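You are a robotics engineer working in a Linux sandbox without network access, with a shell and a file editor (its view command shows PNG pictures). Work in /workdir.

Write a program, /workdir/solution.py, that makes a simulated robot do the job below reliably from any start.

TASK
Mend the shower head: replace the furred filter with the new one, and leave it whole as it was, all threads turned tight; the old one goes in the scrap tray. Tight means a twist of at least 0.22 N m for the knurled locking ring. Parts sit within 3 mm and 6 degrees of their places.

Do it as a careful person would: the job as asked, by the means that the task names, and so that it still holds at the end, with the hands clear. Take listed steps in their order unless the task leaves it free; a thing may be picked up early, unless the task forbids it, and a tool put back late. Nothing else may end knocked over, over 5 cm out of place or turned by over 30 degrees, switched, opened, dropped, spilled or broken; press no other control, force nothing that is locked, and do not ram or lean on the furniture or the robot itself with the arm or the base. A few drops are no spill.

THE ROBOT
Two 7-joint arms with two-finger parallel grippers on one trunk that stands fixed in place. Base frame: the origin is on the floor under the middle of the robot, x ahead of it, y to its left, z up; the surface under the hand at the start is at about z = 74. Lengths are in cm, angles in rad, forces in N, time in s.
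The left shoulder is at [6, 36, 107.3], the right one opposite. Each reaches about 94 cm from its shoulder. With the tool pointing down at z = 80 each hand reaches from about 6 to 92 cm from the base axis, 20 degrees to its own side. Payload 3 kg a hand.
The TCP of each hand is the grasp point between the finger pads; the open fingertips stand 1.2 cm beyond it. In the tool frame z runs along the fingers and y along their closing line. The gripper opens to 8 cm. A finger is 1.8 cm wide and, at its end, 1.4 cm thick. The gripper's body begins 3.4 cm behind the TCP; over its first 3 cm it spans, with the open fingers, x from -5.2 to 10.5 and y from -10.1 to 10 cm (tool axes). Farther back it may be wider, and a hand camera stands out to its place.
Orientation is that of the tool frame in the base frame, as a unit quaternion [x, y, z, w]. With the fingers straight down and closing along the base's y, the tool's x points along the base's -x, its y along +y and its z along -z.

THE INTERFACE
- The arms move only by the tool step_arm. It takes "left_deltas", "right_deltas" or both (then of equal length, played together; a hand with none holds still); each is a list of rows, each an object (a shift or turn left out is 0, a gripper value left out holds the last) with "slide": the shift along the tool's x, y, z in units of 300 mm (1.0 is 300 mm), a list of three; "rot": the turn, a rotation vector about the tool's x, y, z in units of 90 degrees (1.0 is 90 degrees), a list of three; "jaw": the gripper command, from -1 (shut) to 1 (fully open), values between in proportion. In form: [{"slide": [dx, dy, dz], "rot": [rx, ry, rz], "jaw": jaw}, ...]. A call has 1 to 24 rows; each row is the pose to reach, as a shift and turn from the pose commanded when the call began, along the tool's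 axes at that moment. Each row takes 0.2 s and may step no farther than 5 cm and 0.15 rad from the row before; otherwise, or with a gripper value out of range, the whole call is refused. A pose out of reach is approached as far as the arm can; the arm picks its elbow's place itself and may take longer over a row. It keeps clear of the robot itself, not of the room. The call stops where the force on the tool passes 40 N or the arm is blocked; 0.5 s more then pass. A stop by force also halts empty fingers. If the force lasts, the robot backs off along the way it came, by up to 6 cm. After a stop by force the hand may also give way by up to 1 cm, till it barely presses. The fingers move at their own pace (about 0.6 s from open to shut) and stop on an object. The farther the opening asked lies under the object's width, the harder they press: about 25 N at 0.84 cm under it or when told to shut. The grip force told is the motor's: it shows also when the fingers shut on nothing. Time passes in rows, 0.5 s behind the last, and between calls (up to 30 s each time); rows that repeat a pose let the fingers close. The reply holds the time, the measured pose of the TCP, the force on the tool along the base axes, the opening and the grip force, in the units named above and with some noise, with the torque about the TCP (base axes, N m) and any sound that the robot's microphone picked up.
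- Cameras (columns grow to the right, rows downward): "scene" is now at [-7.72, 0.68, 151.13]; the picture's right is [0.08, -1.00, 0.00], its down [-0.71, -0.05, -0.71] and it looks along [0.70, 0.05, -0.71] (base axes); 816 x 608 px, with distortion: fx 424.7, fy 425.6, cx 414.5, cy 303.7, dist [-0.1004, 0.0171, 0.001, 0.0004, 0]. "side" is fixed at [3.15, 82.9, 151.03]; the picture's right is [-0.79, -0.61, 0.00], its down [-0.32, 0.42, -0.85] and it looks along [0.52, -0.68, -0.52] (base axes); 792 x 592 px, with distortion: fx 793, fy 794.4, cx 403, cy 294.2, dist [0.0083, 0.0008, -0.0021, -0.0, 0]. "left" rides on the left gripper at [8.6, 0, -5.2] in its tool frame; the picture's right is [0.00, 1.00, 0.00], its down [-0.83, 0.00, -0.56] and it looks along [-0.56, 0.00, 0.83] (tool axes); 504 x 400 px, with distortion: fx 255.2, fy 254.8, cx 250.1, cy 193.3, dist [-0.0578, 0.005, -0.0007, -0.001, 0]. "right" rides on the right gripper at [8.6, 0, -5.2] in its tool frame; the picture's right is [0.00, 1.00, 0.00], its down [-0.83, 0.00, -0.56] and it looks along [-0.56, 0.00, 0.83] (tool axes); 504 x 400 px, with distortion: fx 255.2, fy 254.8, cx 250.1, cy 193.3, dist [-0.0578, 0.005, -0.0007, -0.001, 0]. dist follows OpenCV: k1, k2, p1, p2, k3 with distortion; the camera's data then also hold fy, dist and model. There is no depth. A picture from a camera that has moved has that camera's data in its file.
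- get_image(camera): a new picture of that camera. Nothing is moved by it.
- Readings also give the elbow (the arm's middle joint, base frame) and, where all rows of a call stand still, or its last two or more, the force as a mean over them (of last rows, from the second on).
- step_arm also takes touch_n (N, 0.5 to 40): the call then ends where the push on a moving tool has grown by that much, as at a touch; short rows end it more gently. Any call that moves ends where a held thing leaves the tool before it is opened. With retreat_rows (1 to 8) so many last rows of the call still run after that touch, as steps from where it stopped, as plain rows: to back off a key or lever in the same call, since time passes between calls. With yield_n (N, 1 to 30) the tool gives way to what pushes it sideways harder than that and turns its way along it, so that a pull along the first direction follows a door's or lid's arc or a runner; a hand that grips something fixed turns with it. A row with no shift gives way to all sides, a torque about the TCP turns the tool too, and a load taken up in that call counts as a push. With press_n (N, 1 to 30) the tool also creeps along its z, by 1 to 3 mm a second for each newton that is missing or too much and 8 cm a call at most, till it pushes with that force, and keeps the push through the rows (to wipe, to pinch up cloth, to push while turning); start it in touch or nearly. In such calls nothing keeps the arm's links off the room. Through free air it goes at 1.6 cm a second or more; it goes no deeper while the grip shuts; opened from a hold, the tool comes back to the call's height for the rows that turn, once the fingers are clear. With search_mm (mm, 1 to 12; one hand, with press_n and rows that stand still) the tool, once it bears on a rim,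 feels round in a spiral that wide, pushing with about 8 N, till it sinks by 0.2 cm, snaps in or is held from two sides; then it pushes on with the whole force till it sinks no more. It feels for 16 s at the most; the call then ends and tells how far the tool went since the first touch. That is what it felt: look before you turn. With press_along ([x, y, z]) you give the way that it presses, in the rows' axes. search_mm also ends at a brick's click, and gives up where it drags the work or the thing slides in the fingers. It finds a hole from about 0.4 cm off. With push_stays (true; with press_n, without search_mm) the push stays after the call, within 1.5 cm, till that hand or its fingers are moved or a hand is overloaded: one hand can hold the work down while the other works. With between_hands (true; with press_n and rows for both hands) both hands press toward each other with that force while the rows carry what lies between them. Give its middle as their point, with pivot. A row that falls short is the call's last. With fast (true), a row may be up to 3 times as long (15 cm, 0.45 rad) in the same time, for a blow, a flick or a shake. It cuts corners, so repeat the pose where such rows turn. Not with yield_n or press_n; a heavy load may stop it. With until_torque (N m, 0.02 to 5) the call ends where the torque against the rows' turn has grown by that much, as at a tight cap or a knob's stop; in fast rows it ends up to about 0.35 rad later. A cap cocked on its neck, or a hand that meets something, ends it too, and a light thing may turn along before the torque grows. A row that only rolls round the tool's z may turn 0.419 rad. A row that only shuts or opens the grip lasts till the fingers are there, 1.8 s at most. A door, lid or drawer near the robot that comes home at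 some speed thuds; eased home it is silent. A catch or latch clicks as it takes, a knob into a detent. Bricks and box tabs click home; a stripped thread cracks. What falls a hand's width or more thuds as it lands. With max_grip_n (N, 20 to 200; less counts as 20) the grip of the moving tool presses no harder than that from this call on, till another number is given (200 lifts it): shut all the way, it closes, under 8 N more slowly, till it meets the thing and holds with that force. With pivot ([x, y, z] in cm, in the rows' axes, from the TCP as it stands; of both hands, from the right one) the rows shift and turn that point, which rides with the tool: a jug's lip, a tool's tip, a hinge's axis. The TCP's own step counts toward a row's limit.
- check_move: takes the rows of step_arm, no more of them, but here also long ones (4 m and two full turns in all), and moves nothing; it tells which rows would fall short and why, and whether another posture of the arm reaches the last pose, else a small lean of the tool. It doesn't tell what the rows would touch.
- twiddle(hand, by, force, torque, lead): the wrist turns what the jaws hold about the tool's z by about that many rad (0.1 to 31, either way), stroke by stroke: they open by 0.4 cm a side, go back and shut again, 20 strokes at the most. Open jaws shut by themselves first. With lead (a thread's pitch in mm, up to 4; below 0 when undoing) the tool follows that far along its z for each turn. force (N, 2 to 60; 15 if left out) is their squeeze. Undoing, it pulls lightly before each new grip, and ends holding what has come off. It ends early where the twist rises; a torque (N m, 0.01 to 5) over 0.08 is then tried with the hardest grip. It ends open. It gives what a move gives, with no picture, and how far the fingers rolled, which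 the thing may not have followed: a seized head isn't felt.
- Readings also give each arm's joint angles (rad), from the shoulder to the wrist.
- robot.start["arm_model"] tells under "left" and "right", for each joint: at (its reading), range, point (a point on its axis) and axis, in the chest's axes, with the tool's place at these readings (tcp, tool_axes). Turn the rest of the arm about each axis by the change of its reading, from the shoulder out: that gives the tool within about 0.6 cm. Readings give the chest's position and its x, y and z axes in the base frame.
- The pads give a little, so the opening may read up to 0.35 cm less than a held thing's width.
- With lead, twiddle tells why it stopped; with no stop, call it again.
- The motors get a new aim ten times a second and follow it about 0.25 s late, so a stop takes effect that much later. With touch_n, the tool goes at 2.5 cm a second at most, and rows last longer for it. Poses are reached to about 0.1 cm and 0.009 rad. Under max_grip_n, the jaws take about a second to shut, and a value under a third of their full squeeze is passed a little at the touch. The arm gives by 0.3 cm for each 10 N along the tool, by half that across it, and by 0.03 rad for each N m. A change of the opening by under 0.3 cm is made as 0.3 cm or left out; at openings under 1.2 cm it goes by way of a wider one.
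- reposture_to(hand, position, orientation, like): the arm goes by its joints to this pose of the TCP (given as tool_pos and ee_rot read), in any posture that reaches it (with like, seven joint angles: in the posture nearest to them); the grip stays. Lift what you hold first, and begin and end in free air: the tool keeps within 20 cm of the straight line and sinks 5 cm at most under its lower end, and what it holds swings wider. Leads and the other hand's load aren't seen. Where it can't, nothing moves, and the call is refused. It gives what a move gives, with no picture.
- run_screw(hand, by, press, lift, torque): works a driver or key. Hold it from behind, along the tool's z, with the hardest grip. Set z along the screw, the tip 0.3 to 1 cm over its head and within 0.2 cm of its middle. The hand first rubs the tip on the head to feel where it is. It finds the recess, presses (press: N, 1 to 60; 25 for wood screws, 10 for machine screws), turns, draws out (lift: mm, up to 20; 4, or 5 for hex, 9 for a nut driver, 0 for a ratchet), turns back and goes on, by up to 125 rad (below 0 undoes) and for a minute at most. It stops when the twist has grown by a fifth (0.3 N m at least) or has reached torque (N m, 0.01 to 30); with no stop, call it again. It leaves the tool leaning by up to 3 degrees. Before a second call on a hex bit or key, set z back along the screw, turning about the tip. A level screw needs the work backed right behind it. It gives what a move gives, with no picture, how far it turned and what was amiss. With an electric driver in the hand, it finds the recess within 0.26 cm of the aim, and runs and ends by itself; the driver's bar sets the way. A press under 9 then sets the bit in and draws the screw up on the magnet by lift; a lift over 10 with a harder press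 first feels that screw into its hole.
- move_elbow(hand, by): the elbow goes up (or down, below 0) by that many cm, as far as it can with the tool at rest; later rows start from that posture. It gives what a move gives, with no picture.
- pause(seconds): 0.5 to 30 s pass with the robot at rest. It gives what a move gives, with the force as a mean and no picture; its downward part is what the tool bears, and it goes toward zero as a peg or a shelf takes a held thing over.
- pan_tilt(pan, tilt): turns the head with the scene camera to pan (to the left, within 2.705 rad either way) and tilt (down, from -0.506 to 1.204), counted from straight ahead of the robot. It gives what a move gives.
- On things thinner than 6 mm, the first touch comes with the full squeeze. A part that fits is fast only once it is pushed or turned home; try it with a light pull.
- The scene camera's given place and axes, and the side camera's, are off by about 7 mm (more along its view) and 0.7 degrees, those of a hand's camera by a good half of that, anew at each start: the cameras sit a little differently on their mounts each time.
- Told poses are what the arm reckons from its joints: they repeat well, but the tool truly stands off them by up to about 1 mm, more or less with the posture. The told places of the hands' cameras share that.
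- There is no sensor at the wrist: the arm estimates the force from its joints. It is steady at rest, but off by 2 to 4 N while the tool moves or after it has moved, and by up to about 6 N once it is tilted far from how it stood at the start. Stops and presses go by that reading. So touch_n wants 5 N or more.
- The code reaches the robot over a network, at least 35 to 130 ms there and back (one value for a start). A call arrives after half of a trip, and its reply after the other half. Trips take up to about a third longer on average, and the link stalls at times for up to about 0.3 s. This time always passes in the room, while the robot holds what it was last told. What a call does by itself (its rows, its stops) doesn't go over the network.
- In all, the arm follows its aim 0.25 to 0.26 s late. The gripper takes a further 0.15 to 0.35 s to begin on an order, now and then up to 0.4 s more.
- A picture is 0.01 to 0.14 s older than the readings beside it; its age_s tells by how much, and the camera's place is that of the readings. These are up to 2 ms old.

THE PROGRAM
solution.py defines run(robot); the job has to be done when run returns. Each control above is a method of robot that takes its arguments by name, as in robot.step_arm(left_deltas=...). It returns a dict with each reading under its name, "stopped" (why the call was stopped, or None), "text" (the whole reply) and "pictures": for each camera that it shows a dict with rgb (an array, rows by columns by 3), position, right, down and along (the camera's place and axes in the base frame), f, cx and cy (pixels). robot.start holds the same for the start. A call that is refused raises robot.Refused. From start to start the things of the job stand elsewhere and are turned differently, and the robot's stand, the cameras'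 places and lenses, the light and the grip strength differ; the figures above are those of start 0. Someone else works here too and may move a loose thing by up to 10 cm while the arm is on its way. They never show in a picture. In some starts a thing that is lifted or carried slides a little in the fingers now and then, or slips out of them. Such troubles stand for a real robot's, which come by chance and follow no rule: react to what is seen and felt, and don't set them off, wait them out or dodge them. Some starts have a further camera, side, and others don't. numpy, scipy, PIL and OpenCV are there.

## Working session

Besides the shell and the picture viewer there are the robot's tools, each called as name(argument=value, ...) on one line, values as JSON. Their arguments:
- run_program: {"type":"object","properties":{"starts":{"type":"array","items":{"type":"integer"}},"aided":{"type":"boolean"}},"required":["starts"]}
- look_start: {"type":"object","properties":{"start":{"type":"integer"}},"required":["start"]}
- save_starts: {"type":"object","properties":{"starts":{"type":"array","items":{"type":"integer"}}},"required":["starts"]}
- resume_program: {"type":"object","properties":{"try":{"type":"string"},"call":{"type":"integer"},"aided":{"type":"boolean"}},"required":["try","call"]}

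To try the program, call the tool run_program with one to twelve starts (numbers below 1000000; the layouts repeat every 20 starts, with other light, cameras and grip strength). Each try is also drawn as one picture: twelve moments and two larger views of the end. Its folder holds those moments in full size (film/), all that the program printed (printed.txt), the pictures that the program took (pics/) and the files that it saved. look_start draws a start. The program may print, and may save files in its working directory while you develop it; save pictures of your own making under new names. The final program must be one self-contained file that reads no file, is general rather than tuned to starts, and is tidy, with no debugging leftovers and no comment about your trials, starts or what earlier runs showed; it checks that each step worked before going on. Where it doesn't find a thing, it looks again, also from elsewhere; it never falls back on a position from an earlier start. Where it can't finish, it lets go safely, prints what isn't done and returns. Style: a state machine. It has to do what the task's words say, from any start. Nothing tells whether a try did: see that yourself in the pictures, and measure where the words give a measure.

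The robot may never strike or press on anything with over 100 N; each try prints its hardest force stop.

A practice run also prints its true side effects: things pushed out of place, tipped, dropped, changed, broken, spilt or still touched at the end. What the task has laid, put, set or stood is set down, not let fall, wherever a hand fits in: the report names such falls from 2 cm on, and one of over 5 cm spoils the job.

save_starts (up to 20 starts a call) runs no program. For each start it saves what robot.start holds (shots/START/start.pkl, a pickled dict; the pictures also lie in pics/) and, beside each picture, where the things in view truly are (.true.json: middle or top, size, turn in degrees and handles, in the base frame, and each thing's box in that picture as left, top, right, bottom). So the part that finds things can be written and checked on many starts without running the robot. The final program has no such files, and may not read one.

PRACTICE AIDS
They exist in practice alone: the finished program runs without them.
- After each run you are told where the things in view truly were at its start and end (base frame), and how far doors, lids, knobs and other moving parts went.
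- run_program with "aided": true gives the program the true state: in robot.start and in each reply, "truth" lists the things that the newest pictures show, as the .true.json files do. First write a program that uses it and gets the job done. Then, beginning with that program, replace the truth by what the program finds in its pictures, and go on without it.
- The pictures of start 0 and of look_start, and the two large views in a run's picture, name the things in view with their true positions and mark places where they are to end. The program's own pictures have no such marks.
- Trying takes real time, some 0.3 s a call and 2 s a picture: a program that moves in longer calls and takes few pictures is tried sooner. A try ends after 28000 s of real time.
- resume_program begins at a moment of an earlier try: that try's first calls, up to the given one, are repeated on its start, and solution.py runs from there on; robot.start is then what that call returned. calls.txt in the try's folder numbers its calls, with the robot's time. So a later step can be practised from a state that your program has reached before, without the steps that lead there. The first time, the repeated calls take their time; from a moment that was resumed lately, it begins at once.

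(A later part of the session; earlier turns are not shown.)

```bash
cd /workdir && sed -n 1,420p src/b_job.py
```

```text
# ---------------------------------------------------------------------------------- arms

Load = namedtuple('Load', 'part centre axis')       # a held part, in the tool's frame
Grasp = namedtuple('Grasp', 'position axes')


class Dropped(Trouble):
    def __init__(self, part):
        super().__init__(f'the {part.name} left the fingers')


def gripper_points(opening):
    """Points that outline the open gripper, in the tool's frame."""
    def box(xs, ys, zs):
        ticks = [np.linspace(low, high, int((high - low) / 1.5) + 2) for low, high in (xs, ys, zs)]
        return np.stack(np.meshgrid(*ticks), -1).reshape(-1, 3)

    inner = opening / 2
    finger = np.vstack([box((-0.9, 0.9), (inner, inner + 1.4), (-0.6, 1.2)),
                        box((-1.1, 1.1), (inner, inner + 2.6), (-3.4, -1.6))])
    return np.vstack([finger, finger * [1, -1, 1],
                      box((-2.6, 2.6), (-10.1, 10.1), (-6.4, -3.4)),
                      box((-5.2, 10.5), (-2.4, 2.4), (-6.4, -3.4)),
                      box((-5.2, 5.2), (-5.0, 5.0), (-16.0, -8.0))])


class Arm:
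    """One arm with its gripper and camera. position and axes are the pose last commanded."""

    def __init__(self, robot, side):
        self.robot, self.side = robot, side
        self.sign = 1 if side == 'left' else -1
        self.shoulder = np.array([6.0, 36.0 * self.sign, 107.3])
        self.home = np.array([42.0, 42.0 * self.sign, TABLE + 30])
        self.mount = np.zeros(6)
        self.load = None
        self.read(robot.start)
        self.position, self.axes = self.tool, self.tool_axes

    def read(self, reply):
        self.tool = np.array(reply[f'{self.side}_tool_pos'], float)
        self.tool_axes = Rotation.from_quat(reply[f'{self.side}_ee_rot']).as_matrix()
        self.opening = reply[f'{self.side}_gripper_width']
        self.squeeze = reply[f'{self.side}_finger_force']
        self.twist = reply[f'{self.side}_moment'][2]

    @property
    def yaw(self):
        return np.arctan2(-self.tool_axes[0, 1], self.tool_axes[1, 1])

    def holds(self, part):
        return abs(self.opening - part.width) < 0.5 and self.squeeze > 5

    def within_reach(self, point):
        """The nearest place over which the hand can stand."""
        distance = apart(point, self.shoulder)
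        return at(self.shoulder + (point - self.shoulder) * min(1, REACH / distance), point[2])

    def row(self, position, axes):
        return dict(slide=list(self.axes.T @ (position - self.position) / 30),
                    rot=list(Rotation.from_matrix(self.axes.T @ axes).as_rotvec() / (np.pi / 2)))

    def can_pass(self, poses):
        reply = self.robot.check_move(**{f'{self.side}_deltas': [self.row(*pose) for pose in poses]})
        return 'every row is in reach' in reply['text']

    def play(self, rows, **options):
        reply = self.robot.step_arm(**{f'{self.side}_deltas': rows}, **options)
        self.read(reply)
        return reply['stopped']

    def move(self, position=None, axes=None, stride=4.0, turn=0.13, rest=0, **options):
        """Go straight to a pose in rows of at most stride and turn. Returns whether a touch or a
        twist that the options ask for ended the move."""
        position = self.position if position is None else np.array(position, float)
        axes = self.axes if axes is None else axes
        while True:
            shift = self.axes.T @ (position - self.position)
            twist = Rotation.from_matrix(self.axes.T @ axes).as_rotvec()
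            if turn > 0.15:
                twist[:2] = 0       # only rows that just roll may be this long
            needed = max(1, int(np.ceil(max(np.linalg.norm(shift) / stride, np.linalg.norm(twist) / turn))))
            shares = np.arange(1, min(needed, 24 - rest) + 1) / needed
            stopped = self.play([dict(slide=list(shift * share / 30), rot=list(twist * share / (np.pi / 2)))
                                 for share in [*shares, *[shares[-1]] * rest]], **options)
            self.position = self.position + self.axes @ shift * shares[-1]
            self.axes = self.axes @ rot(twist * shares[-1])
            if stopped or 'press_n' in options or np.linalg.norm(self.tool - self.position) > 0.4:
                self.position, self.axes = self.tool, self.tool_axes
                position = position if stopped or shares[-1] < 1 else self.tool
            elif not options and turn <= 0.15:
                self.position = self.position + 0.25 * (self.tool - self.position)
                drift = Rotation.from_matrix(self.tool_axes @ self.axes.T).as_rotvec()
                self.axes = rot(0.25 * drift) @ self.axes
            if self.load and (not self.holds(self.load.part) or 'left the tool' in str(stopped)):
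                raise Dropped(self.load.part)
            if stopped and not options:
                raise Trouble(f'the {self.side} arm was stopped: {stopped}')
            if stopped or shares[-1] == 1:
                return bool(stopped)

    def rise(self, height=TRAVEL):
        if self.position[2] < height - 0.3:
            self.move(at(self.position, height), stride=1.5 if self.load else 3.0)

    def travel(self, position, axes=hand()):
        """Up, across and down, by way of the middle of the wrist's range if the turn is long."""
        self.rise(max(TRAVEL, min(position[2], TRAVEL + 4)))
        if abs(np.arctan2(-axes[0, 1], axes[1, 1]) - self.yaw) > 3.0:
            self.move(axes=hand())
        self.move(at(position, max(position[2], TRAVEL)), axes)
        if position[2] < TRAVEL:
            self.move(position, stride=2.5)

    def go_home(self):
        if np.linalg.norm(self.position - self.home) > 1:
            self.travel(self.home)

    def open(self, width=8.0):
        self.load = None
        self.play([dict(jaw=min(width / 4 - 1, 1.0))])

    def shut(self, force=GRIP):
        self.play([dict(jaw=-1.0)], max_grip_n=force)

    def look(self):
        return View(self.robot.get_image(camera=self.side)['pictures'][self.side], self.mount)

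    def look_over(self, point, height=TRAVEL, yaw=0.0):
        self.travel(self.within_reach(at(point, height)), hand(yaw))
        return self.look()

    def held_pose(self):
        return Pose(self.tool + self.tool_axes @ self.load.centre, self.tool_axes @ self.load.axis, 1.0)

    def measure_load(self, view, solid):
        """See how the held part sits between the fingers, in which it may have slid."""
        x, y, z = self.tool_axes.T
        held = self.held_pose()
        pose = max((solid.refine([view], held._replace(centre=held.centre - slid * UP),
                                 [0.12 * x, 0.05 * y, 0.2 * z], [0.05 * y]) for slid in (0, 0.5, 1.0)),
                   key=lambda pose: pose.score)
        if pose.score < FAIR_FIT:
            raise Trouble(f'the {self.load.part.name} sits askew in the fingers')
        self.load = self.load._replace(centre=self.tool_axes.T @ (pose.centre - self.tool),
                                       axis=self.tool_axes.T @ pose.axis)
        return pose


# ---------------------------------------------------------------------------------- the bench

class Bench:
    """What stands on the table, and the grasps and places that this leaves free."""
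    AREA = level_grid(np.array([60.0, 0.0, TABLE]), 55, 0.5)

    def __init__(self):
        self.plates = {}            # plate: footprint
        self.places = {}            # part: where its middle was last seen or let go
        self.head = None            # the head's axis, at the height of the body's rim
        self.scene_error = np.zeros(3)
        self.backdrop = None        # the table as the scene camera first saw it
        self.room = None            # distance from what is not bare table

    def record(self, view):
        self.backdrop = view.sample(view.light, self.AREA + 1.5 * UP)
        self.room = 0.5 * cv2.distanceTransform(np.uint8(bare_table(view.colour(self.AREA))), cv2.DIST_L2, 3)

    def changes(self, view):
        """Places where the scene camera sees something other than at first."""
        change = view.sample(view.light, self.AREA + 1.5 * UP) - self.backdrop
        change = blur(change - np.median(change, (0, 1)), 1.0)
        amount = blur((change ** 2).mean(2), 2.0)
        return [self.AREA[index] - self.scene_error for index in peaks(amount, 11, 12)
                if amount[index] > 8 * np.median(amount)]

    def move_head(self, centre):
        self.plates[HOLDER].centre = at(centre, TABLE)
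        for part, place in self.places.items():
            if self.head is not None and self.on_head(place):
                self.places[part] = at(centre, place[2])
        self.head = at(centre, BODY_TOP)

    def on_head(self, centre):
        return apart(centre, self.head) < 3.0 and centre[2] > BODY_TOP - 1.5

    def is_seated(self, part, pose):
        return self.on_head(pose.centre) and pose.centre[2] < part.seat + 0.3 and lean(pose.axis) < LEVEL

    def floor(self, point):
        """Height of the surface at a point."""
        return max([TABLE] + [plate.floor for plate, footprint in self.plates.items() if footprint.outside(point) < 0])

    def heights(self, points, part, centre):
        """Height of whatever stands under each point, with a margin, apart from the part at centre."""
        heights = np.full(points.shape[:-1], TABLE)
        for plate, footprint in self.plates.items():
            outside = footprint.outside(points)
            heights = np.maximum(heights, np.where(outside < -1.0, plate.floor, plate.rim) * (outside < 0.5))
        radius, top = (2.6, SEAL_TOP - 0.2) if self.on_head(centre) else (3.2, HEAD_TOP)
        heights = np.maximum(heights, top * (apart(points, self.head) < radius))
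        for other, place in self.places.items():
            if other is not part and not self.on_head(place):
                heights = np.maximum(heights, (TABLE + 4.0) * (apart(points, place) < other.radius + 0.8))
        return heights

    def clearance(self, positions, axes, part, centre):
        """How far the open gripper stays over everything at each of these poses."""
        points = gripper_points(min(part.width + 2.2, 8.0)) @ axes.transpose(0, 2, 1) + positions[:, None]
        return (points[..., 2] - self.heights(points, part, centre)).min(1)

    def free_spot(self, part):
        """A place on the bare table in front of the head, clear of the other parts."""
        spots = self.AREA - self.scene_error
        room = np.minimum(self.room, apart(spots, self.head) - 8.0)
        for footprint in self.plates.values():
            room = np.minimum(room, footprint.outside(spots))
        for other, place in self.places.items():
            if other is not part:
                room = np.minimum(room, apart(spots, place) - 5.0)
        wanted = np.array([min(self.head[0] - 16, 50), 0.5 * self.head[1] + 3])
        cost = apart(spots, wanted) + 10 * np.maximum(7.0 - room, 0) + 100 * (spots[..., 0] > self.head[0] - 6)
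        return spots[np.unravel_index(cost.argmin(), cost.shape)]

    @staticmethod
    def rests(load, floor):
        """Ways to set a held part down so that it settles square: (cost, pitch, tool height), the
        best first. Upright is best, then on its side, from where it can be stood up."""
        options = []
        outline = gripper_points(load.part.width)
        for pitch in np.arange(-0.6, 1.2, 0.05):
            axes = hand(0, pitch)
            tilt = lean(axes @ load.axis)
            quarters = round(tilt / (np.pi / 2))
            miss = abs(tilt - quarters * np.pi / 2)
            height = floor + load.part.depth(axes @ load.axis) - axes[2] @ load.centre
            if miss < SETTLES and height + (outline @ axes[2]).min() > floor + 0.15:
                options.append((10 * quarters + 4 * miss + 0.2 * abs(pitch), pitch, height))
        return sorted(options)

    def grasps(self, part, pose):
        """Free grasps of a part, the best first: those from which it can be set down upright, then
        those with the hand most nearly straight."""
        yaws = list(np.arange(-7, 8) * 0.25)
        if LEVEL < lean(pose.axis) < np.pi - LEVEL:
            heading = np.arctan2(pose.axis[1], pose.axis[0])
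            yaws += [yaw for yaw in heading + np.pi * np.arange(-1, 2) if abs(yaw) < 1.8]
        options = []
        for yaw in yaws:
            closing = hand(yaw)[:, 1]
            roll = closing @ pose.axis
            if abs(roll) > 0.35:
                continue
            closing = unit(closing - roll * pose.axis)
            under = unit(closing[2] * closing - UP)
            for pitch in np.arange(-6, 12) * 0.1:
                z = rot(pitch * closing) @ under
                grip = pose.centre - np.sign(z @ pose.axis) * part.grip * pose.axis
                for back in (0.0, 0.3, 0.6):
                    cost = 0.3 * abs(yaw) + abs(pitch) + 3 * abs(roll) + 2 * back
                    options.append((cost, Grasp(grip - back * z, np.c_[np.cross(closing, z), closing, z])))
        positions, axes = (np.array([grasp[i] for _, grasp in options]) for i in (0, 1))
        clear = np.minimum(*(self.clearance(positions - away * axes[:, :, 2], axes, part, pose.centre)
                             for away in (0, 3)))
        ranked = []
        for (cost, grasp), gap in zip(options, clear):
            rests = self.rests(load_of(part, pose, grasp), TABLE) if gap > 0.05 else []
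            if rests:
                ranked.append((cost + rests[0][0] + 3 * max(0.25 - gap, 0), grasp))
        return [grasp for _, grasp in sorted(ranked, key=lambda pair: pair[0])]


def load_of(part, pose, grasp):
    return Load(part, grasp.axes.T @ (pose.centre - grasp.position), grasp.axes.T @ pose.axis)


# ---------------------------------------------------------------------------------- the job

class State(Enum):
    SURVEY = 'find the head and the trays'
    CALIBRATE = 'measure the head with the hand cameras'
    UNSCREW = 'unscrew the locking ring'
    REMOVE_RING = 'set the locking ring aside'
    REMOVE_FACE = 'set the spray face aside'
    SCRAP_FILTER = 'put the furred filter in the scrap tray'
    FIT_FILTER = 'fit the new filter'
    FIT_FACE = 'fit the spray face'
    FIT_RING = 'put the locking ring on'
    TIGHTEN = 'turn the locking ring tight'
    INSPECT = 'check the closed head'
    DONE = 'done'


class Job:
    """The state machine. Each state is a method that returns the next state."""
    MOST_VISITS = 8

    def __init__(self, robot):
        self.robot = robot
        self.left, self.right = Arm(robot, 'left'), Arm(robot, 'right')
        self.bench = Bench()
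        self.engaged = THREAD       # how far the ring is screwed on
        self.scrapped = False       # whether the furred filter was set down in its tray

    def run(self):
        state, visits = State.SURVEY, Counter()
        while state is not State.DONE and visits[state] < self.MOST_VISITS:
            visits[state] += 1
            try:
                state = getattr(self, state.name.lower())()
            except (Trouble, self.robot.Refused) as trouble:
                print(f'While trying to {state.value}: {trouble}.')
                self.let_go()
        for arm in (self.left, self.right):
            arm.go_home()
        states = list(State)
        undone = [later.value for later in states[states.index(state):-1]]
        print('Not done: ' + '; '.join(undone) + '.' if undone else 'The shower head is mended.')

    # ------------------------------------------------------------------ states

    def survey(self):
        bench = self.bench
        view = self.find_plates()
        bench.record(view)
        bench.move_head(bench.plates[HOLDER].centre)
        bench.places = {part: at(bench.head, part.seat) for part in (OLD, FACE, RING)}
        return State.CALIBRATE

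    def calibrate(self):
        bench = self.bench
        seen = bench.head
        for arm in (self.right, self.left):
            self.use(arm)
            top, sightings = at(bench.head, HEAD_TOP), []
            for yaw, rise in ((0, 12), (0, 4.6), (0.9, 4.6), (-1.7, 10), (-1.7, 4.6)):
                view = arm.look_over(top, HEAD_TOP + rise, yaw * arm.sign)
                nozzles = find_nozzles(view, top, 4 if sightings else 12, np.linspace(0.88, 1.12, 9))
                if nozzles.score > GOOD_NOZZLES:
                    top = nozzles.centre
                    sightings.append((view, nozzles))
                elif not sightings:
                    print('The spray face is not where the scene camera showed it.')
                    return State.SURVEY
            if len(sightings) < 4:
                raise Trouble('the nozzles do not show from all sides')
            arm.mount, top = solve_mount(sightings)
            bench.move_head(top)
        if apart(seen, bench.head) < 4:
            bench.scene_error = seen - bench.head
            for plate in (SPARES, SCRAP):
                bench.plates[plate].centre = bench.plates[plate].centre - bench.scene_error
        bench.places[NEW] = at(bench.plates[SPARES].centre, SPARES.floor + NEW.half)
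        return State.UNSCREW

    def unscrew(self):
        """Turn the ring off in strokes. It is free once the face stays down when the ring is lifted."""
        arm, (low, high) = self.use(self.left), STROKE
        if self.reach_ring(arm, low) is None:
            return State.REMOVE_RING
        for stroke in range(12):
            self.grip_ring(arm, HARD_GRIP if stroke == 0 else GRIP)
            self.engaged = max(self.engaged - (high - low), 0)
            grip = self.ring_grip()
            last = self.engaged == 0
            arm.move(grip + 0.15 * last * UP, hand(high), turn=0.15 if stroke == 0 or last else 0.3)
            if last:
                arm.move(grip + 1.0 * UP, stride=0.4)
                if self.face_stays(arm):
                    arm.load = Load(RING, RING.grip * UP, -UP)
                    return State.REMOVE_RING
                arm.move(grip, stride=0.4)
            arm.open(7.2)
            arm.move(grip, hand(low), turn=0.4)
        raise Trouble('the ring does not come free')

    def remove_ring(self):
        if self.left.load:
            self.put_down(self.left, self.bench.free_spot(RING))
        pose = self.locate(RING)
        if self.bench.is_seated(RING, pose):
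            return State.UNSCREW
        return State.REMOVE_FACE if self.is_aside(RING, pose) else State.REMOVE_RING

    def remove_face(self):
        return State.SCRAP_FILTER if self.is_aside(FACE, self.locate(FACE)) else State.REMOVE_FACE

    def scrap_filter(self):
        arm, tray = self.right, self.bench.plates[SCRAP]
        pose = self.locate(OLD)
        in_tray = tray.outside(pose.centre) < -1.0 and pose.centre[2] < SCRAP.rim
        if in_tray and self.scrapped:
            return State.FIT_FILTER
        self.scrapped = False
        if self.take(arm, OLD, pose):
            self.put_down(arm, self.find_scrap_tray(arm))
            self.scrapped = True
        elif in_tray:
            return State.FIT_FILTER
        else:
            self.set_aside(OLD, pose)
        return State.SCRAP_FILTER

    def fit_filter(self):
        return State.FIT_FACE if self.is_fitted(NEW, STEM) else State.FIT_FILTER

    def fit_face(self):
        return State.FIT_RING if self.is_fitted(FACE, NEW) else State.FIT_FACE

    def fit_ring(self):
        return State.TIGHTEN if self.is_fitted(RING, FACE) else State.FIT_RING

    def tighten(self):
        """Press the ring into the thread's mouth and follow the thread down, the last of the way in
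        short, slow strokes, until it bears the twist."""
        arm, (low, high) = self.use(self.left), STROKE
        if self.reach_ring(arm, high) is None:
            return State.FIT_RING
        for _ in range(20):
```

```bash
cd /workdir && sed -n 420,900p src/b_job.py; cat src/z_dev.py
```

```text
        for _ in range(20):
            free = THREAD - 0.8 - self.engaged
            slow = free < 0.5
            stroke = 1.15 if slow else min(high - low, free)
            self.grip_ring(arm, HARD_GRIP if slow else GRIP)
            start = arm.yaw
            if self.engaged == 0:
                resisted = arm.move(axes=hand(high - stroke), press_n=4, until_torque=AIM_TWIST)
            else:
                resisted = arm.move(self.ring_grip(stroke), hand(high - stroke), turn=0.05 if slow else 0.25,
                                    until_torque=AIM_TWIST)
            self.engaged += start - arm.yaw
            if resisted and self.nip(arm) > TIGHT_TWIST:
                return State.INSPECT
            arm.open(7.2)
            if self.engaged > THREAD + 4:
                break
            arm.move(self.ring_grip(), hand(high), turn=0.4)
        print('The ring turns on without getting tight.')
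        self.engaged = THREAD
        return State.UNSCREW

    def inspect(self):
        height = self.reach_ring(self.use(self.left), 0.0)
        if height is not None and height < RING_TIGHT + 0.3:
            return State.DONE
        print('The ring is tight but not down on the face.')
        return State.UNSCREW

    # ------------------------------------------------------------------ looking

    def use(self, arm):
        """Clear the work for one arm."""
        (self.right if arm is self.left else self.left).go_home()
        return arm

    def arms_for(self, part, point):
        """Both arms, first the one that should look at or take a part lying there."""
        usual, other = (self.right, self.left) if part is OLD else (self.left, self.right)
        distance = apart(point, usual.shoulder)
        return (other, usual) if distance > max(REACH + 3, apart(point, other.shoulder)) else (usual, other)

    def scene(self):
        for arm in (self.left, self.right):
            arm.go_home()
        return View(self.robot.get_image(camera='scene')['pictures']['scene'])

    def find_plates(self):
        for pan, tilt in ((0.0, 0.8), (0.3, 0.9), (-0.3, 0.7)):
            self.robot.pan_tilt(pan=pan, tilt=tilt)
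            view, found = self.scene(), []
            for plate in (SCRAP, SPARES, HOLDER):
                found.append(find_plate(view, plate, (60, 0), 45, found))
                if found[-1] is None:
                    break
            else:
                self.bench.plates = {footprint.plate: footprint for footprint in found}
                return view
        raise Trouble('the holder or a tray does not show')

    def find_head(self, arm, top, yaw=0.0):
        """Look for the head by the part that is now its top: from close by, then from higher up,
        then with the scene camera's help. Returns the last close view."""
        bench = self.bench
        past_load = 1.5 * np.array([np.cos(yaw), np.sin(yaw), 0]) if arm.load else 0
        height = max(TRAVEL, top.seat + 9) if arm.load else TRAVEL
        for attempt in range(5):
            wide = attempt % 2
            holder = attempt == 3 and find_plate(self.scene(), HOLDER, (60, 0), 45, [bench.plates[SPARES]])
            if holder:
                bench.move_head(holder.centre - bench.scene_error)
            view = arm.look_over(bench.head + past_load, height + 8 * wide, yaw)
            centre = sight_head(view, top, bench.head, 12 if wide else 1.5)
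            if centre is not None:
                bench.move_head(centre)
                if not wide:
                    return view
        raise Trouble('the head does not show')

    def find_scrap_tray(self, arm):
        bench = self.bench
        for height in (TRAVEL, TRAVEL + 12):
            tray = find_plate(arm.look_over(bench.plates[SCRAP].centre, height), SCRAP, bench.plates[SCRAP].centre, 12)
            if tray:
                break
        else:
            tray = find_plate(self.scene(), SCRAP, (60, 0), 45)
            if tray is None:
                raise Trouble('the scrap tray does not show')
        bench.plates[SCRAP] = tray
        return at(tray.centre, SCRAP.floor)

    def locate(self, part):
        """Find a part: upright near where it was last, or else lying anyhow wherever it may have got to."""
        bench = self.bench
        last = bench.places[part]
        pose = self.find_standing(part, last)
        if pose is None:
            print(f'Searching for the {part.name}.')
            pose = next(filter(None, (self.find_lying(part, point) for point in self.suspects(part, last))), None)
        if pose is None:
            raise Trouble(f'the {part.name} is nowhere to be seen')
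        bench.places[part] = pose.centre
        return pose

    def find_standing(self, part, near):
        bench = self.bench
        arm = self.use(self.arms_for(part, near)[0])
        arm.open()
        if bench.on_head(near) and part is RING:
            height = self.reach_ring(arm, 0.0)
            if height is not None:
                return Pose(at(bench.head, height), UP, 1.0)
        elif bench.on_head(near):
            view = arm.look_over(bench.head)
            pose = fit_upright(view, part.seated, at(bench.head, part.seat), 1.5)[0]
            free = part.seated.refine([view], pose, ANY_SHIFT, ANY_TURN)
            if (is_upright(view, part, part.seated, pose)
                    and abs(free.centre[2] - part.seat) < 0.35 and lean(free.axis) < LEVEL):
                bench.move_head(pose.centre)
                return pose
        for reach in (2, 12, 2):
            view = arm.look_over(near)
            for pose in fit_upright(view, part.solid, at(near, bench.floor(near) + part.half), reach):
                if is_upright(view, part, part.solid, pose):
                    near = pose.centre
                    free = part.solid.refine([view], pose, ANY_SHIFT, ANY_TURN)
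                    if reach == 2 and abs(free.centre[2] - near[2]) < 0.7 and lean(free.axis) < 1.5 * LEVEL:
                        return pose
                    break
        return None

    def find_lying(self, part, point):
        arm = self.use(self.arms_for(part, point)[0])
        views = [arm.look_over(point, max(TRAVEL, point[2] + 10), yaw) for yaw in (0, 1.2, -1.2)]
        pose = fit_lying(views, part, point)
        if pose and apart(pose.centre, point) > 2.5:
            views = [arm.look_over(pose.centre, max(TRAVEL, point[2] + 10), yaw) for yaw in (-1.2, 0, 1.2)]
            pose = fit_lying(views, part, at(pose.centre, point[2]))
        return pose

    def suspects(self, part, last):
        """Points of surfaces on which a lost part may lie, the likeliest first."""
        bench = self.bench

        def surface(point):
            return at(point, bench.floor(point))

        by_head = apart(last, bench.head) < 8
        if by_head:
            yield bench.head + 1.0 * UP
        if apart(last, bench.head) > 4:
            yield surface(last)
        others = [place for other, place in bench.places.items() if other is not part]
        for point in sorted(bench.changes(self.scene()), key=lambda point: apart(point, last)):
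            if min(apart(point, place) for place in [bench.head, *others]) > 3.5:
                yield surface(point)
        for radius, count in ((5, 5), (10, 10)):
            for out in sorted(circle(UP, count), key=lambda out: -out[0]):
                if by_head or out[0] > 0.7:
                    yield surface(bench.head + radius * out)

    def face_stays(self, arm):
        view, head = arm.look(), self.bench.head
        down, lifted = (FACE.solid.refine([view], Pose(at(head, FACE.seat + rise), UP, 0), SIDEWAYS / 2).score
                        for rise in (0, 0.9))
        return down > lifted

    def reach_ring(self, arm, yaw):
        """Bring the open hand down round the head, from where the ring's edges show best. Returns
        the height of the ring's middle, or None if it does not sit level on the head."""
        arm.open()
        self.find_head(arm, FACE, yaw)
        if arm.move(self.ring_grip(), stride=1.0, touch_n=10):
            return None
        view = arm.look()
        pose = max((RING.seated.refine([view], Pose(at(self.bench.head, level), UP, 0), np.diag([0.03, 0.03, 0.08]))
                    for level in np.arange(RING_TIGHT, HEAD_TOP, 0.3)), key=lambda pose: pose.score)
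        return pose.centre[2] if pose.score > FAIR_FIT else None

    # ------------------------------------------------------------------ handling

    def ring_grip(self, further=0.0):
        """Where the hand holds the ring, now or after a further turn."""
        return at(self.bench.head, RING_TIGHT + 0.55 + LEAD * max(THREAD - self.engaged - further, 0))

    @staticmethod
    def grip_ring(arm, force):
        arm.shut(force)
        if not arm.holds(RING):
            raise Trouble('the fingers did not close on the ring')

    @staticmethod
    def nip(arm):
        """Turn the gripped ring on in small steps, since the twist reads well only at rest, and
        let go. Returns the twist that it bore."""
        slack = arm.twist
        for _ in range(12):
            arm.move(axes=rot(-0.025 * UP) @ arm.axes, rest=2)
            if arm.twist - slack > AIM_TWIST:
                break
        loaded = arm.twist
        arm.open(7.2)
        return loaded - arm.twist

    def take(self, arm, part, pose):
        """Grip a part. Returns False if this arm has no free grasp of it."""
        bench = self.bench
        for grasp in bench.grasps(part, pose)[:40]:
            before = grasp.position - 4 * grasp.axes[:, 2]
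            if arm.can_pass([(at(before, TRAVEL), grasp.axes), (before, grasp.axes), grasp]):
                break
        else:
            return False
        self.use(arm).open(part.width + 2.2)
        arm.travel(before, grasp.axes)
        solid = part.seated if bench.on_head(pose.centre) else part.solid
        close = solid.refine([arm.look()], pose, SIDEWAYS)
        if close.score < FAIR_FIT:
            raise Trouble(f'the {part.name} is no longer where it was seen')
        if arm.move(grasp.position + close.centre - pose.centre, stride=0.8, touch_n=10):
            raise Trouble(f'the hand met something on its way to the {part.name}')
        arm.shut()
        if not arm.holds(part):
            raise Trouble(f'the fingers did not close on the {part.name}')
        arm.load = load_of(part, pose, grasp)
        return True

    def put_down(self, arm, spot):
        """Set the held part down on a surface, as nearly upright as the hand can."""
        load, part = arm.load, arm.load.part
        arm.rise()
        for _, pitch, height in self.bench.rests(load, spot[2]):
            axes = hand(0, pitch)
            position = at(spot - axes @ load.centre, height)
            if arm.can_pass([(at(position, TRAVEL), axes), (position, axes)]):
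                break
        else:
            raise Trouble(f'the hand cannot set the {part.name} down there')
        arm.travel(position + 2.0 * UP, axes)
        arm.move(position - 0.6 * UP, stride=0.3, touch_n=5)
        self.release(arm)

    def release(self, arm):
        part = arm.load.part
        self.bench.places[part] = arm.held_pose().centre
        arm.open(part.width + 2.2)
        arm.move(arm.position - 3 * arm.axes[:, 2], stride=1.5)
        arm.rise()

    def set_aside(self, part, pose):
        for arm in self.arms_for(part, pose.centre):
            if self.take(arm, part, pose):
                return self.put_down(arm, self.bench.free_spot(part))
        raise Trouble(f'neither hand can get at the {part.name}')

    def is_aside(self, part, pose):
        """Whether the part stands clear of the head; if not, it is moved."""
        if apart(pose.centre, self.bench.head) > 10 and lean(pose.axis) < LEVEL:
            return True
        self.set_aside(part, pose)
        return False

    def is_fitted(self, part, base):
        """Whether the part is seen in its seat; if not, it is put there, or first stood up."""
        arm, pose = self.left, self.locate(part)
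        if self.bench.is_seated(part, pose):
            return True
        if self.bench.on_head(pose.centre) or lean(pose.axis) > LEVEL or not self.take(arm, part, pose):
            self.set_aside(part, pose)
        elif lean(-arm.load.axis) > LEVEL:
            self.put_down(arm, self.bench.free_spot(part))
        else:
            self.insert(arm, base)
        return False

    def insert(self, arm, base):
        """Lower the held part into its seat by touch; if it stops short, feel round for the way in."""
        part = arm.load.part
        view = self.find_head(arm, base)
        if lean(arm.measure_load(view, part.solid).axis) > LEVEL:
            raise Trouble(f'the {part.name} has turned in the fingers')
        seated = at(self.bench.head, part.seat) - hand() @ arm.load.centre
        arm.move(at(seated, arm.position[2]))
        arm.move(seated + (part.entry + 1.0) * UP, stride=1.5)
        arm.move(seated - 0.5 * UP, stride=0.3, touch_n=5)
        if arm.measure_load(arm.look(), part.seated).centre[2] > part.seat + 0.3:
            arm.move(rest=3, press_n=8, search_mm=3)
            if arm.measure_load(arm.look(), part.seated).centre[2] > part.seat + 0.3:
                raise Trouble(f'the {part.name} does not go into its seat')
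        self.release(arm)

    def let_go(self):
        """After trouble, set down what is still held and bring the empty hands up."""
        for arm in (self.left, self.right):
            for spot in (True, False):
                try:
                    if arm.load and arm.holds(arm.load.part) and spot:
                        self.put_down(arm, self.bench.free_spot(arm.load.part))
                    elif arm.load and arm.holds(arm.load.part):
                        arm.move(at(arm.position, TABLE), stride=0.5, touch_n=5)
                    if arm.load:
                        self.bench.places[arm.load.part] = arm.held_pose().centre
                    arm.open()
                    arm.rise()
                    break
                except (Trouble, self.robot.Refused) as trouble:
                    print(f'While letting go: {trouble}.')


def run(robot):
    Job(robot).run()


# ================= development harness (not part of the final program)
import pickle as _pk, time as _time, traceback as _tb, os as _os
_LOG = open('log.txt', 'w')
np.set_printoptions(precision=2, suppress=True, linewidth=200)
_S = dict(t=0, n=0, calls=0, truth={}, depth=0)
def _log(*a):
    print(f"{_S['t']:6.1f} #{_S['calls']}", '  ' * _S['depth'], *a, file=_LOG); _LOG.flush()
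_print = print
def print(*a, **k):
    if 'file' not in k: _log('PRINT', *a)
    _print(*a, **k)
def _fmt(v):
    if isinstance(v, Pose): return f'Pose({v.centre} lean {np.degrees(lean(v.axis)):.0f} head {np.degrees(np.arctan2(v.axis[1], v.axis[0])):.0f} s {v.score:.2f})'
    if isinstance(v, Part): return v.name
    if isinstance(v, Arm): return v.side
    if isinstance(v, Nozzles): return f'Nozzles({v.score:.2f} {v.centre})'
    if isinstance(v, Footprint): return f'{v.plate.name} {v.centre} {np.degrees(v.yaw):.0f}'
    if isinstance(v, Plate): return v.name
    if isinstance(v, Grasp): return f'Grasp({v.position} z {v.axes[:, 2]} y {v.axes[:, 1]})'
    if isinstance(v, (list, tuple)): return '[' + ', '.join(_fmt(x) for x in v[:3]) + ']'
    if isinstance(v, View): return 'view'
    if isinstance(v, (Solid, Job, Bench)): return ''
    if isinstance(v, (float, np.floating)): return f'{v:.2f}'
    return str(v)
def _trace(owner, name, enter=False):
    f = owner[name] if isinstance(owner, dict) else getattr(owner, name)
    def g(*a, **k):
        if enter: _log('>', name, *map(_fmt, a)); _S['depth'] += 1
        try: r = f(*a, **k)
        except Trouble as e: _log('!', name, e); raise
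        finally: _S['depth'] -= enter
        _log('<' if enter else '=', name, *([] if enter else map(_fmt, a)), '->', _fmt(r)); return r
    if isinstance(owner, dict): owner[name] = g
    else: setattr(owner, name, g)
for _n in [s.name.lower() for s in State][:-1] + 'find_head find_scrap_tray locate find_standing find_lying take put_down insert let_go reach_ring'.split(): _trace(Job, _n, True)
for _n in 'find_plate find_nozzles solve_mount fit_upright fit_lying is_upright'.split(): _trace(globals(), _n)
_nip = Job.nip
def _nip2(arm):
    y = arm.yaw; t = _nip(arm); _log('NIP', round(t, 2), 'turn', round(y - arm.yaw, 2)); _print('nip', round(t, 2), round(y - arm.yaw, 2)); return t
Job.nip = staticmethod(_nip2)
_trace(Job, 'face_stays'); _trace(Arm, 'measure_load'); _trace(Bench, 'free_spot'); _trace(Bench, 'changes')
class _Robot:
    def __init__(s, r): s.r = r; s.start = r.start; s.Refused = r.Refused; s.job = None
    def __getattr__(s, name):
        def call(**k):
            if name == 'step_arm' and INJECT: k = INJECT(s, k)
            _S['calls'] += 1
            rep = getattr(s.r, name)(**k); _S['t'] = rep.get('t', _S['t'])
            if name == 'get_image':
                d = dict(rep['pictures'][k['camera']]); d['rgb'] = cv2.imencode('.png', d['rgb'])[1]; d['truth'] = rep.get('truth'); d['cam'] = k['camera']
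                d['mount'] = getattr(s.job, k['camera']).mount if k['camera'] != 'scene' else np.zeros(6)
                _S['n'] += 1; _pk.dump(d, open(f"{_S['n']:03d}.pkl", 'wb'))
                _log('pic', _S['n'], k['camera'], ' | '.join(f"{t['name'].split()[-1] if 'filter' not in t['name'] else t['name'][:3]} {t['centre']} t{t['tilt']}" for t in rep.get('truth') or [] if 'centre' in t and t['name'].split()[-1] in ('filter', 'face', 'ring', 'body')))
            elif name == 'step_arm':
                side = 'left' if 'left_deltas' in k else 'right'
                keys = ('t:', 'stops so far', 'left_', 'right_', 'chest', 'head pan', 'left joints', 'right joints', 'taken')
                x = ' | '.join(l for l in rep['text'].split('\n') if not l.startswith(keys))
                o = {a: b for a, b in k.items() if 'deltas' not in a}
                if x or o: _log('.', side, o, rep[side + '_tool_pos'], 'F', rep[side + '_ft_force'], 'M', rep[side + '_moment'], 'w', rep[side + '_gripper_width'], rep[side + '_finger_force'], x[:250])
            elif name == 'check_move' and 'every row' not in rep['text']: _log('check', rep['text'][:160].replace('\n', ' '))
            return rep
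        return call
INJECT = AFTER = None
def run(robot):
    r = _Robot(robot); r.job = Job(r); t0 = _time.time()
    try: r.job.run()
    except Exception: _print(_tb.format_exc()[-1200:])
    if AFTER: AFTER(r.job, robot)
    _print('t', _S['t'], 'real', round(_time.time() - t0))
```

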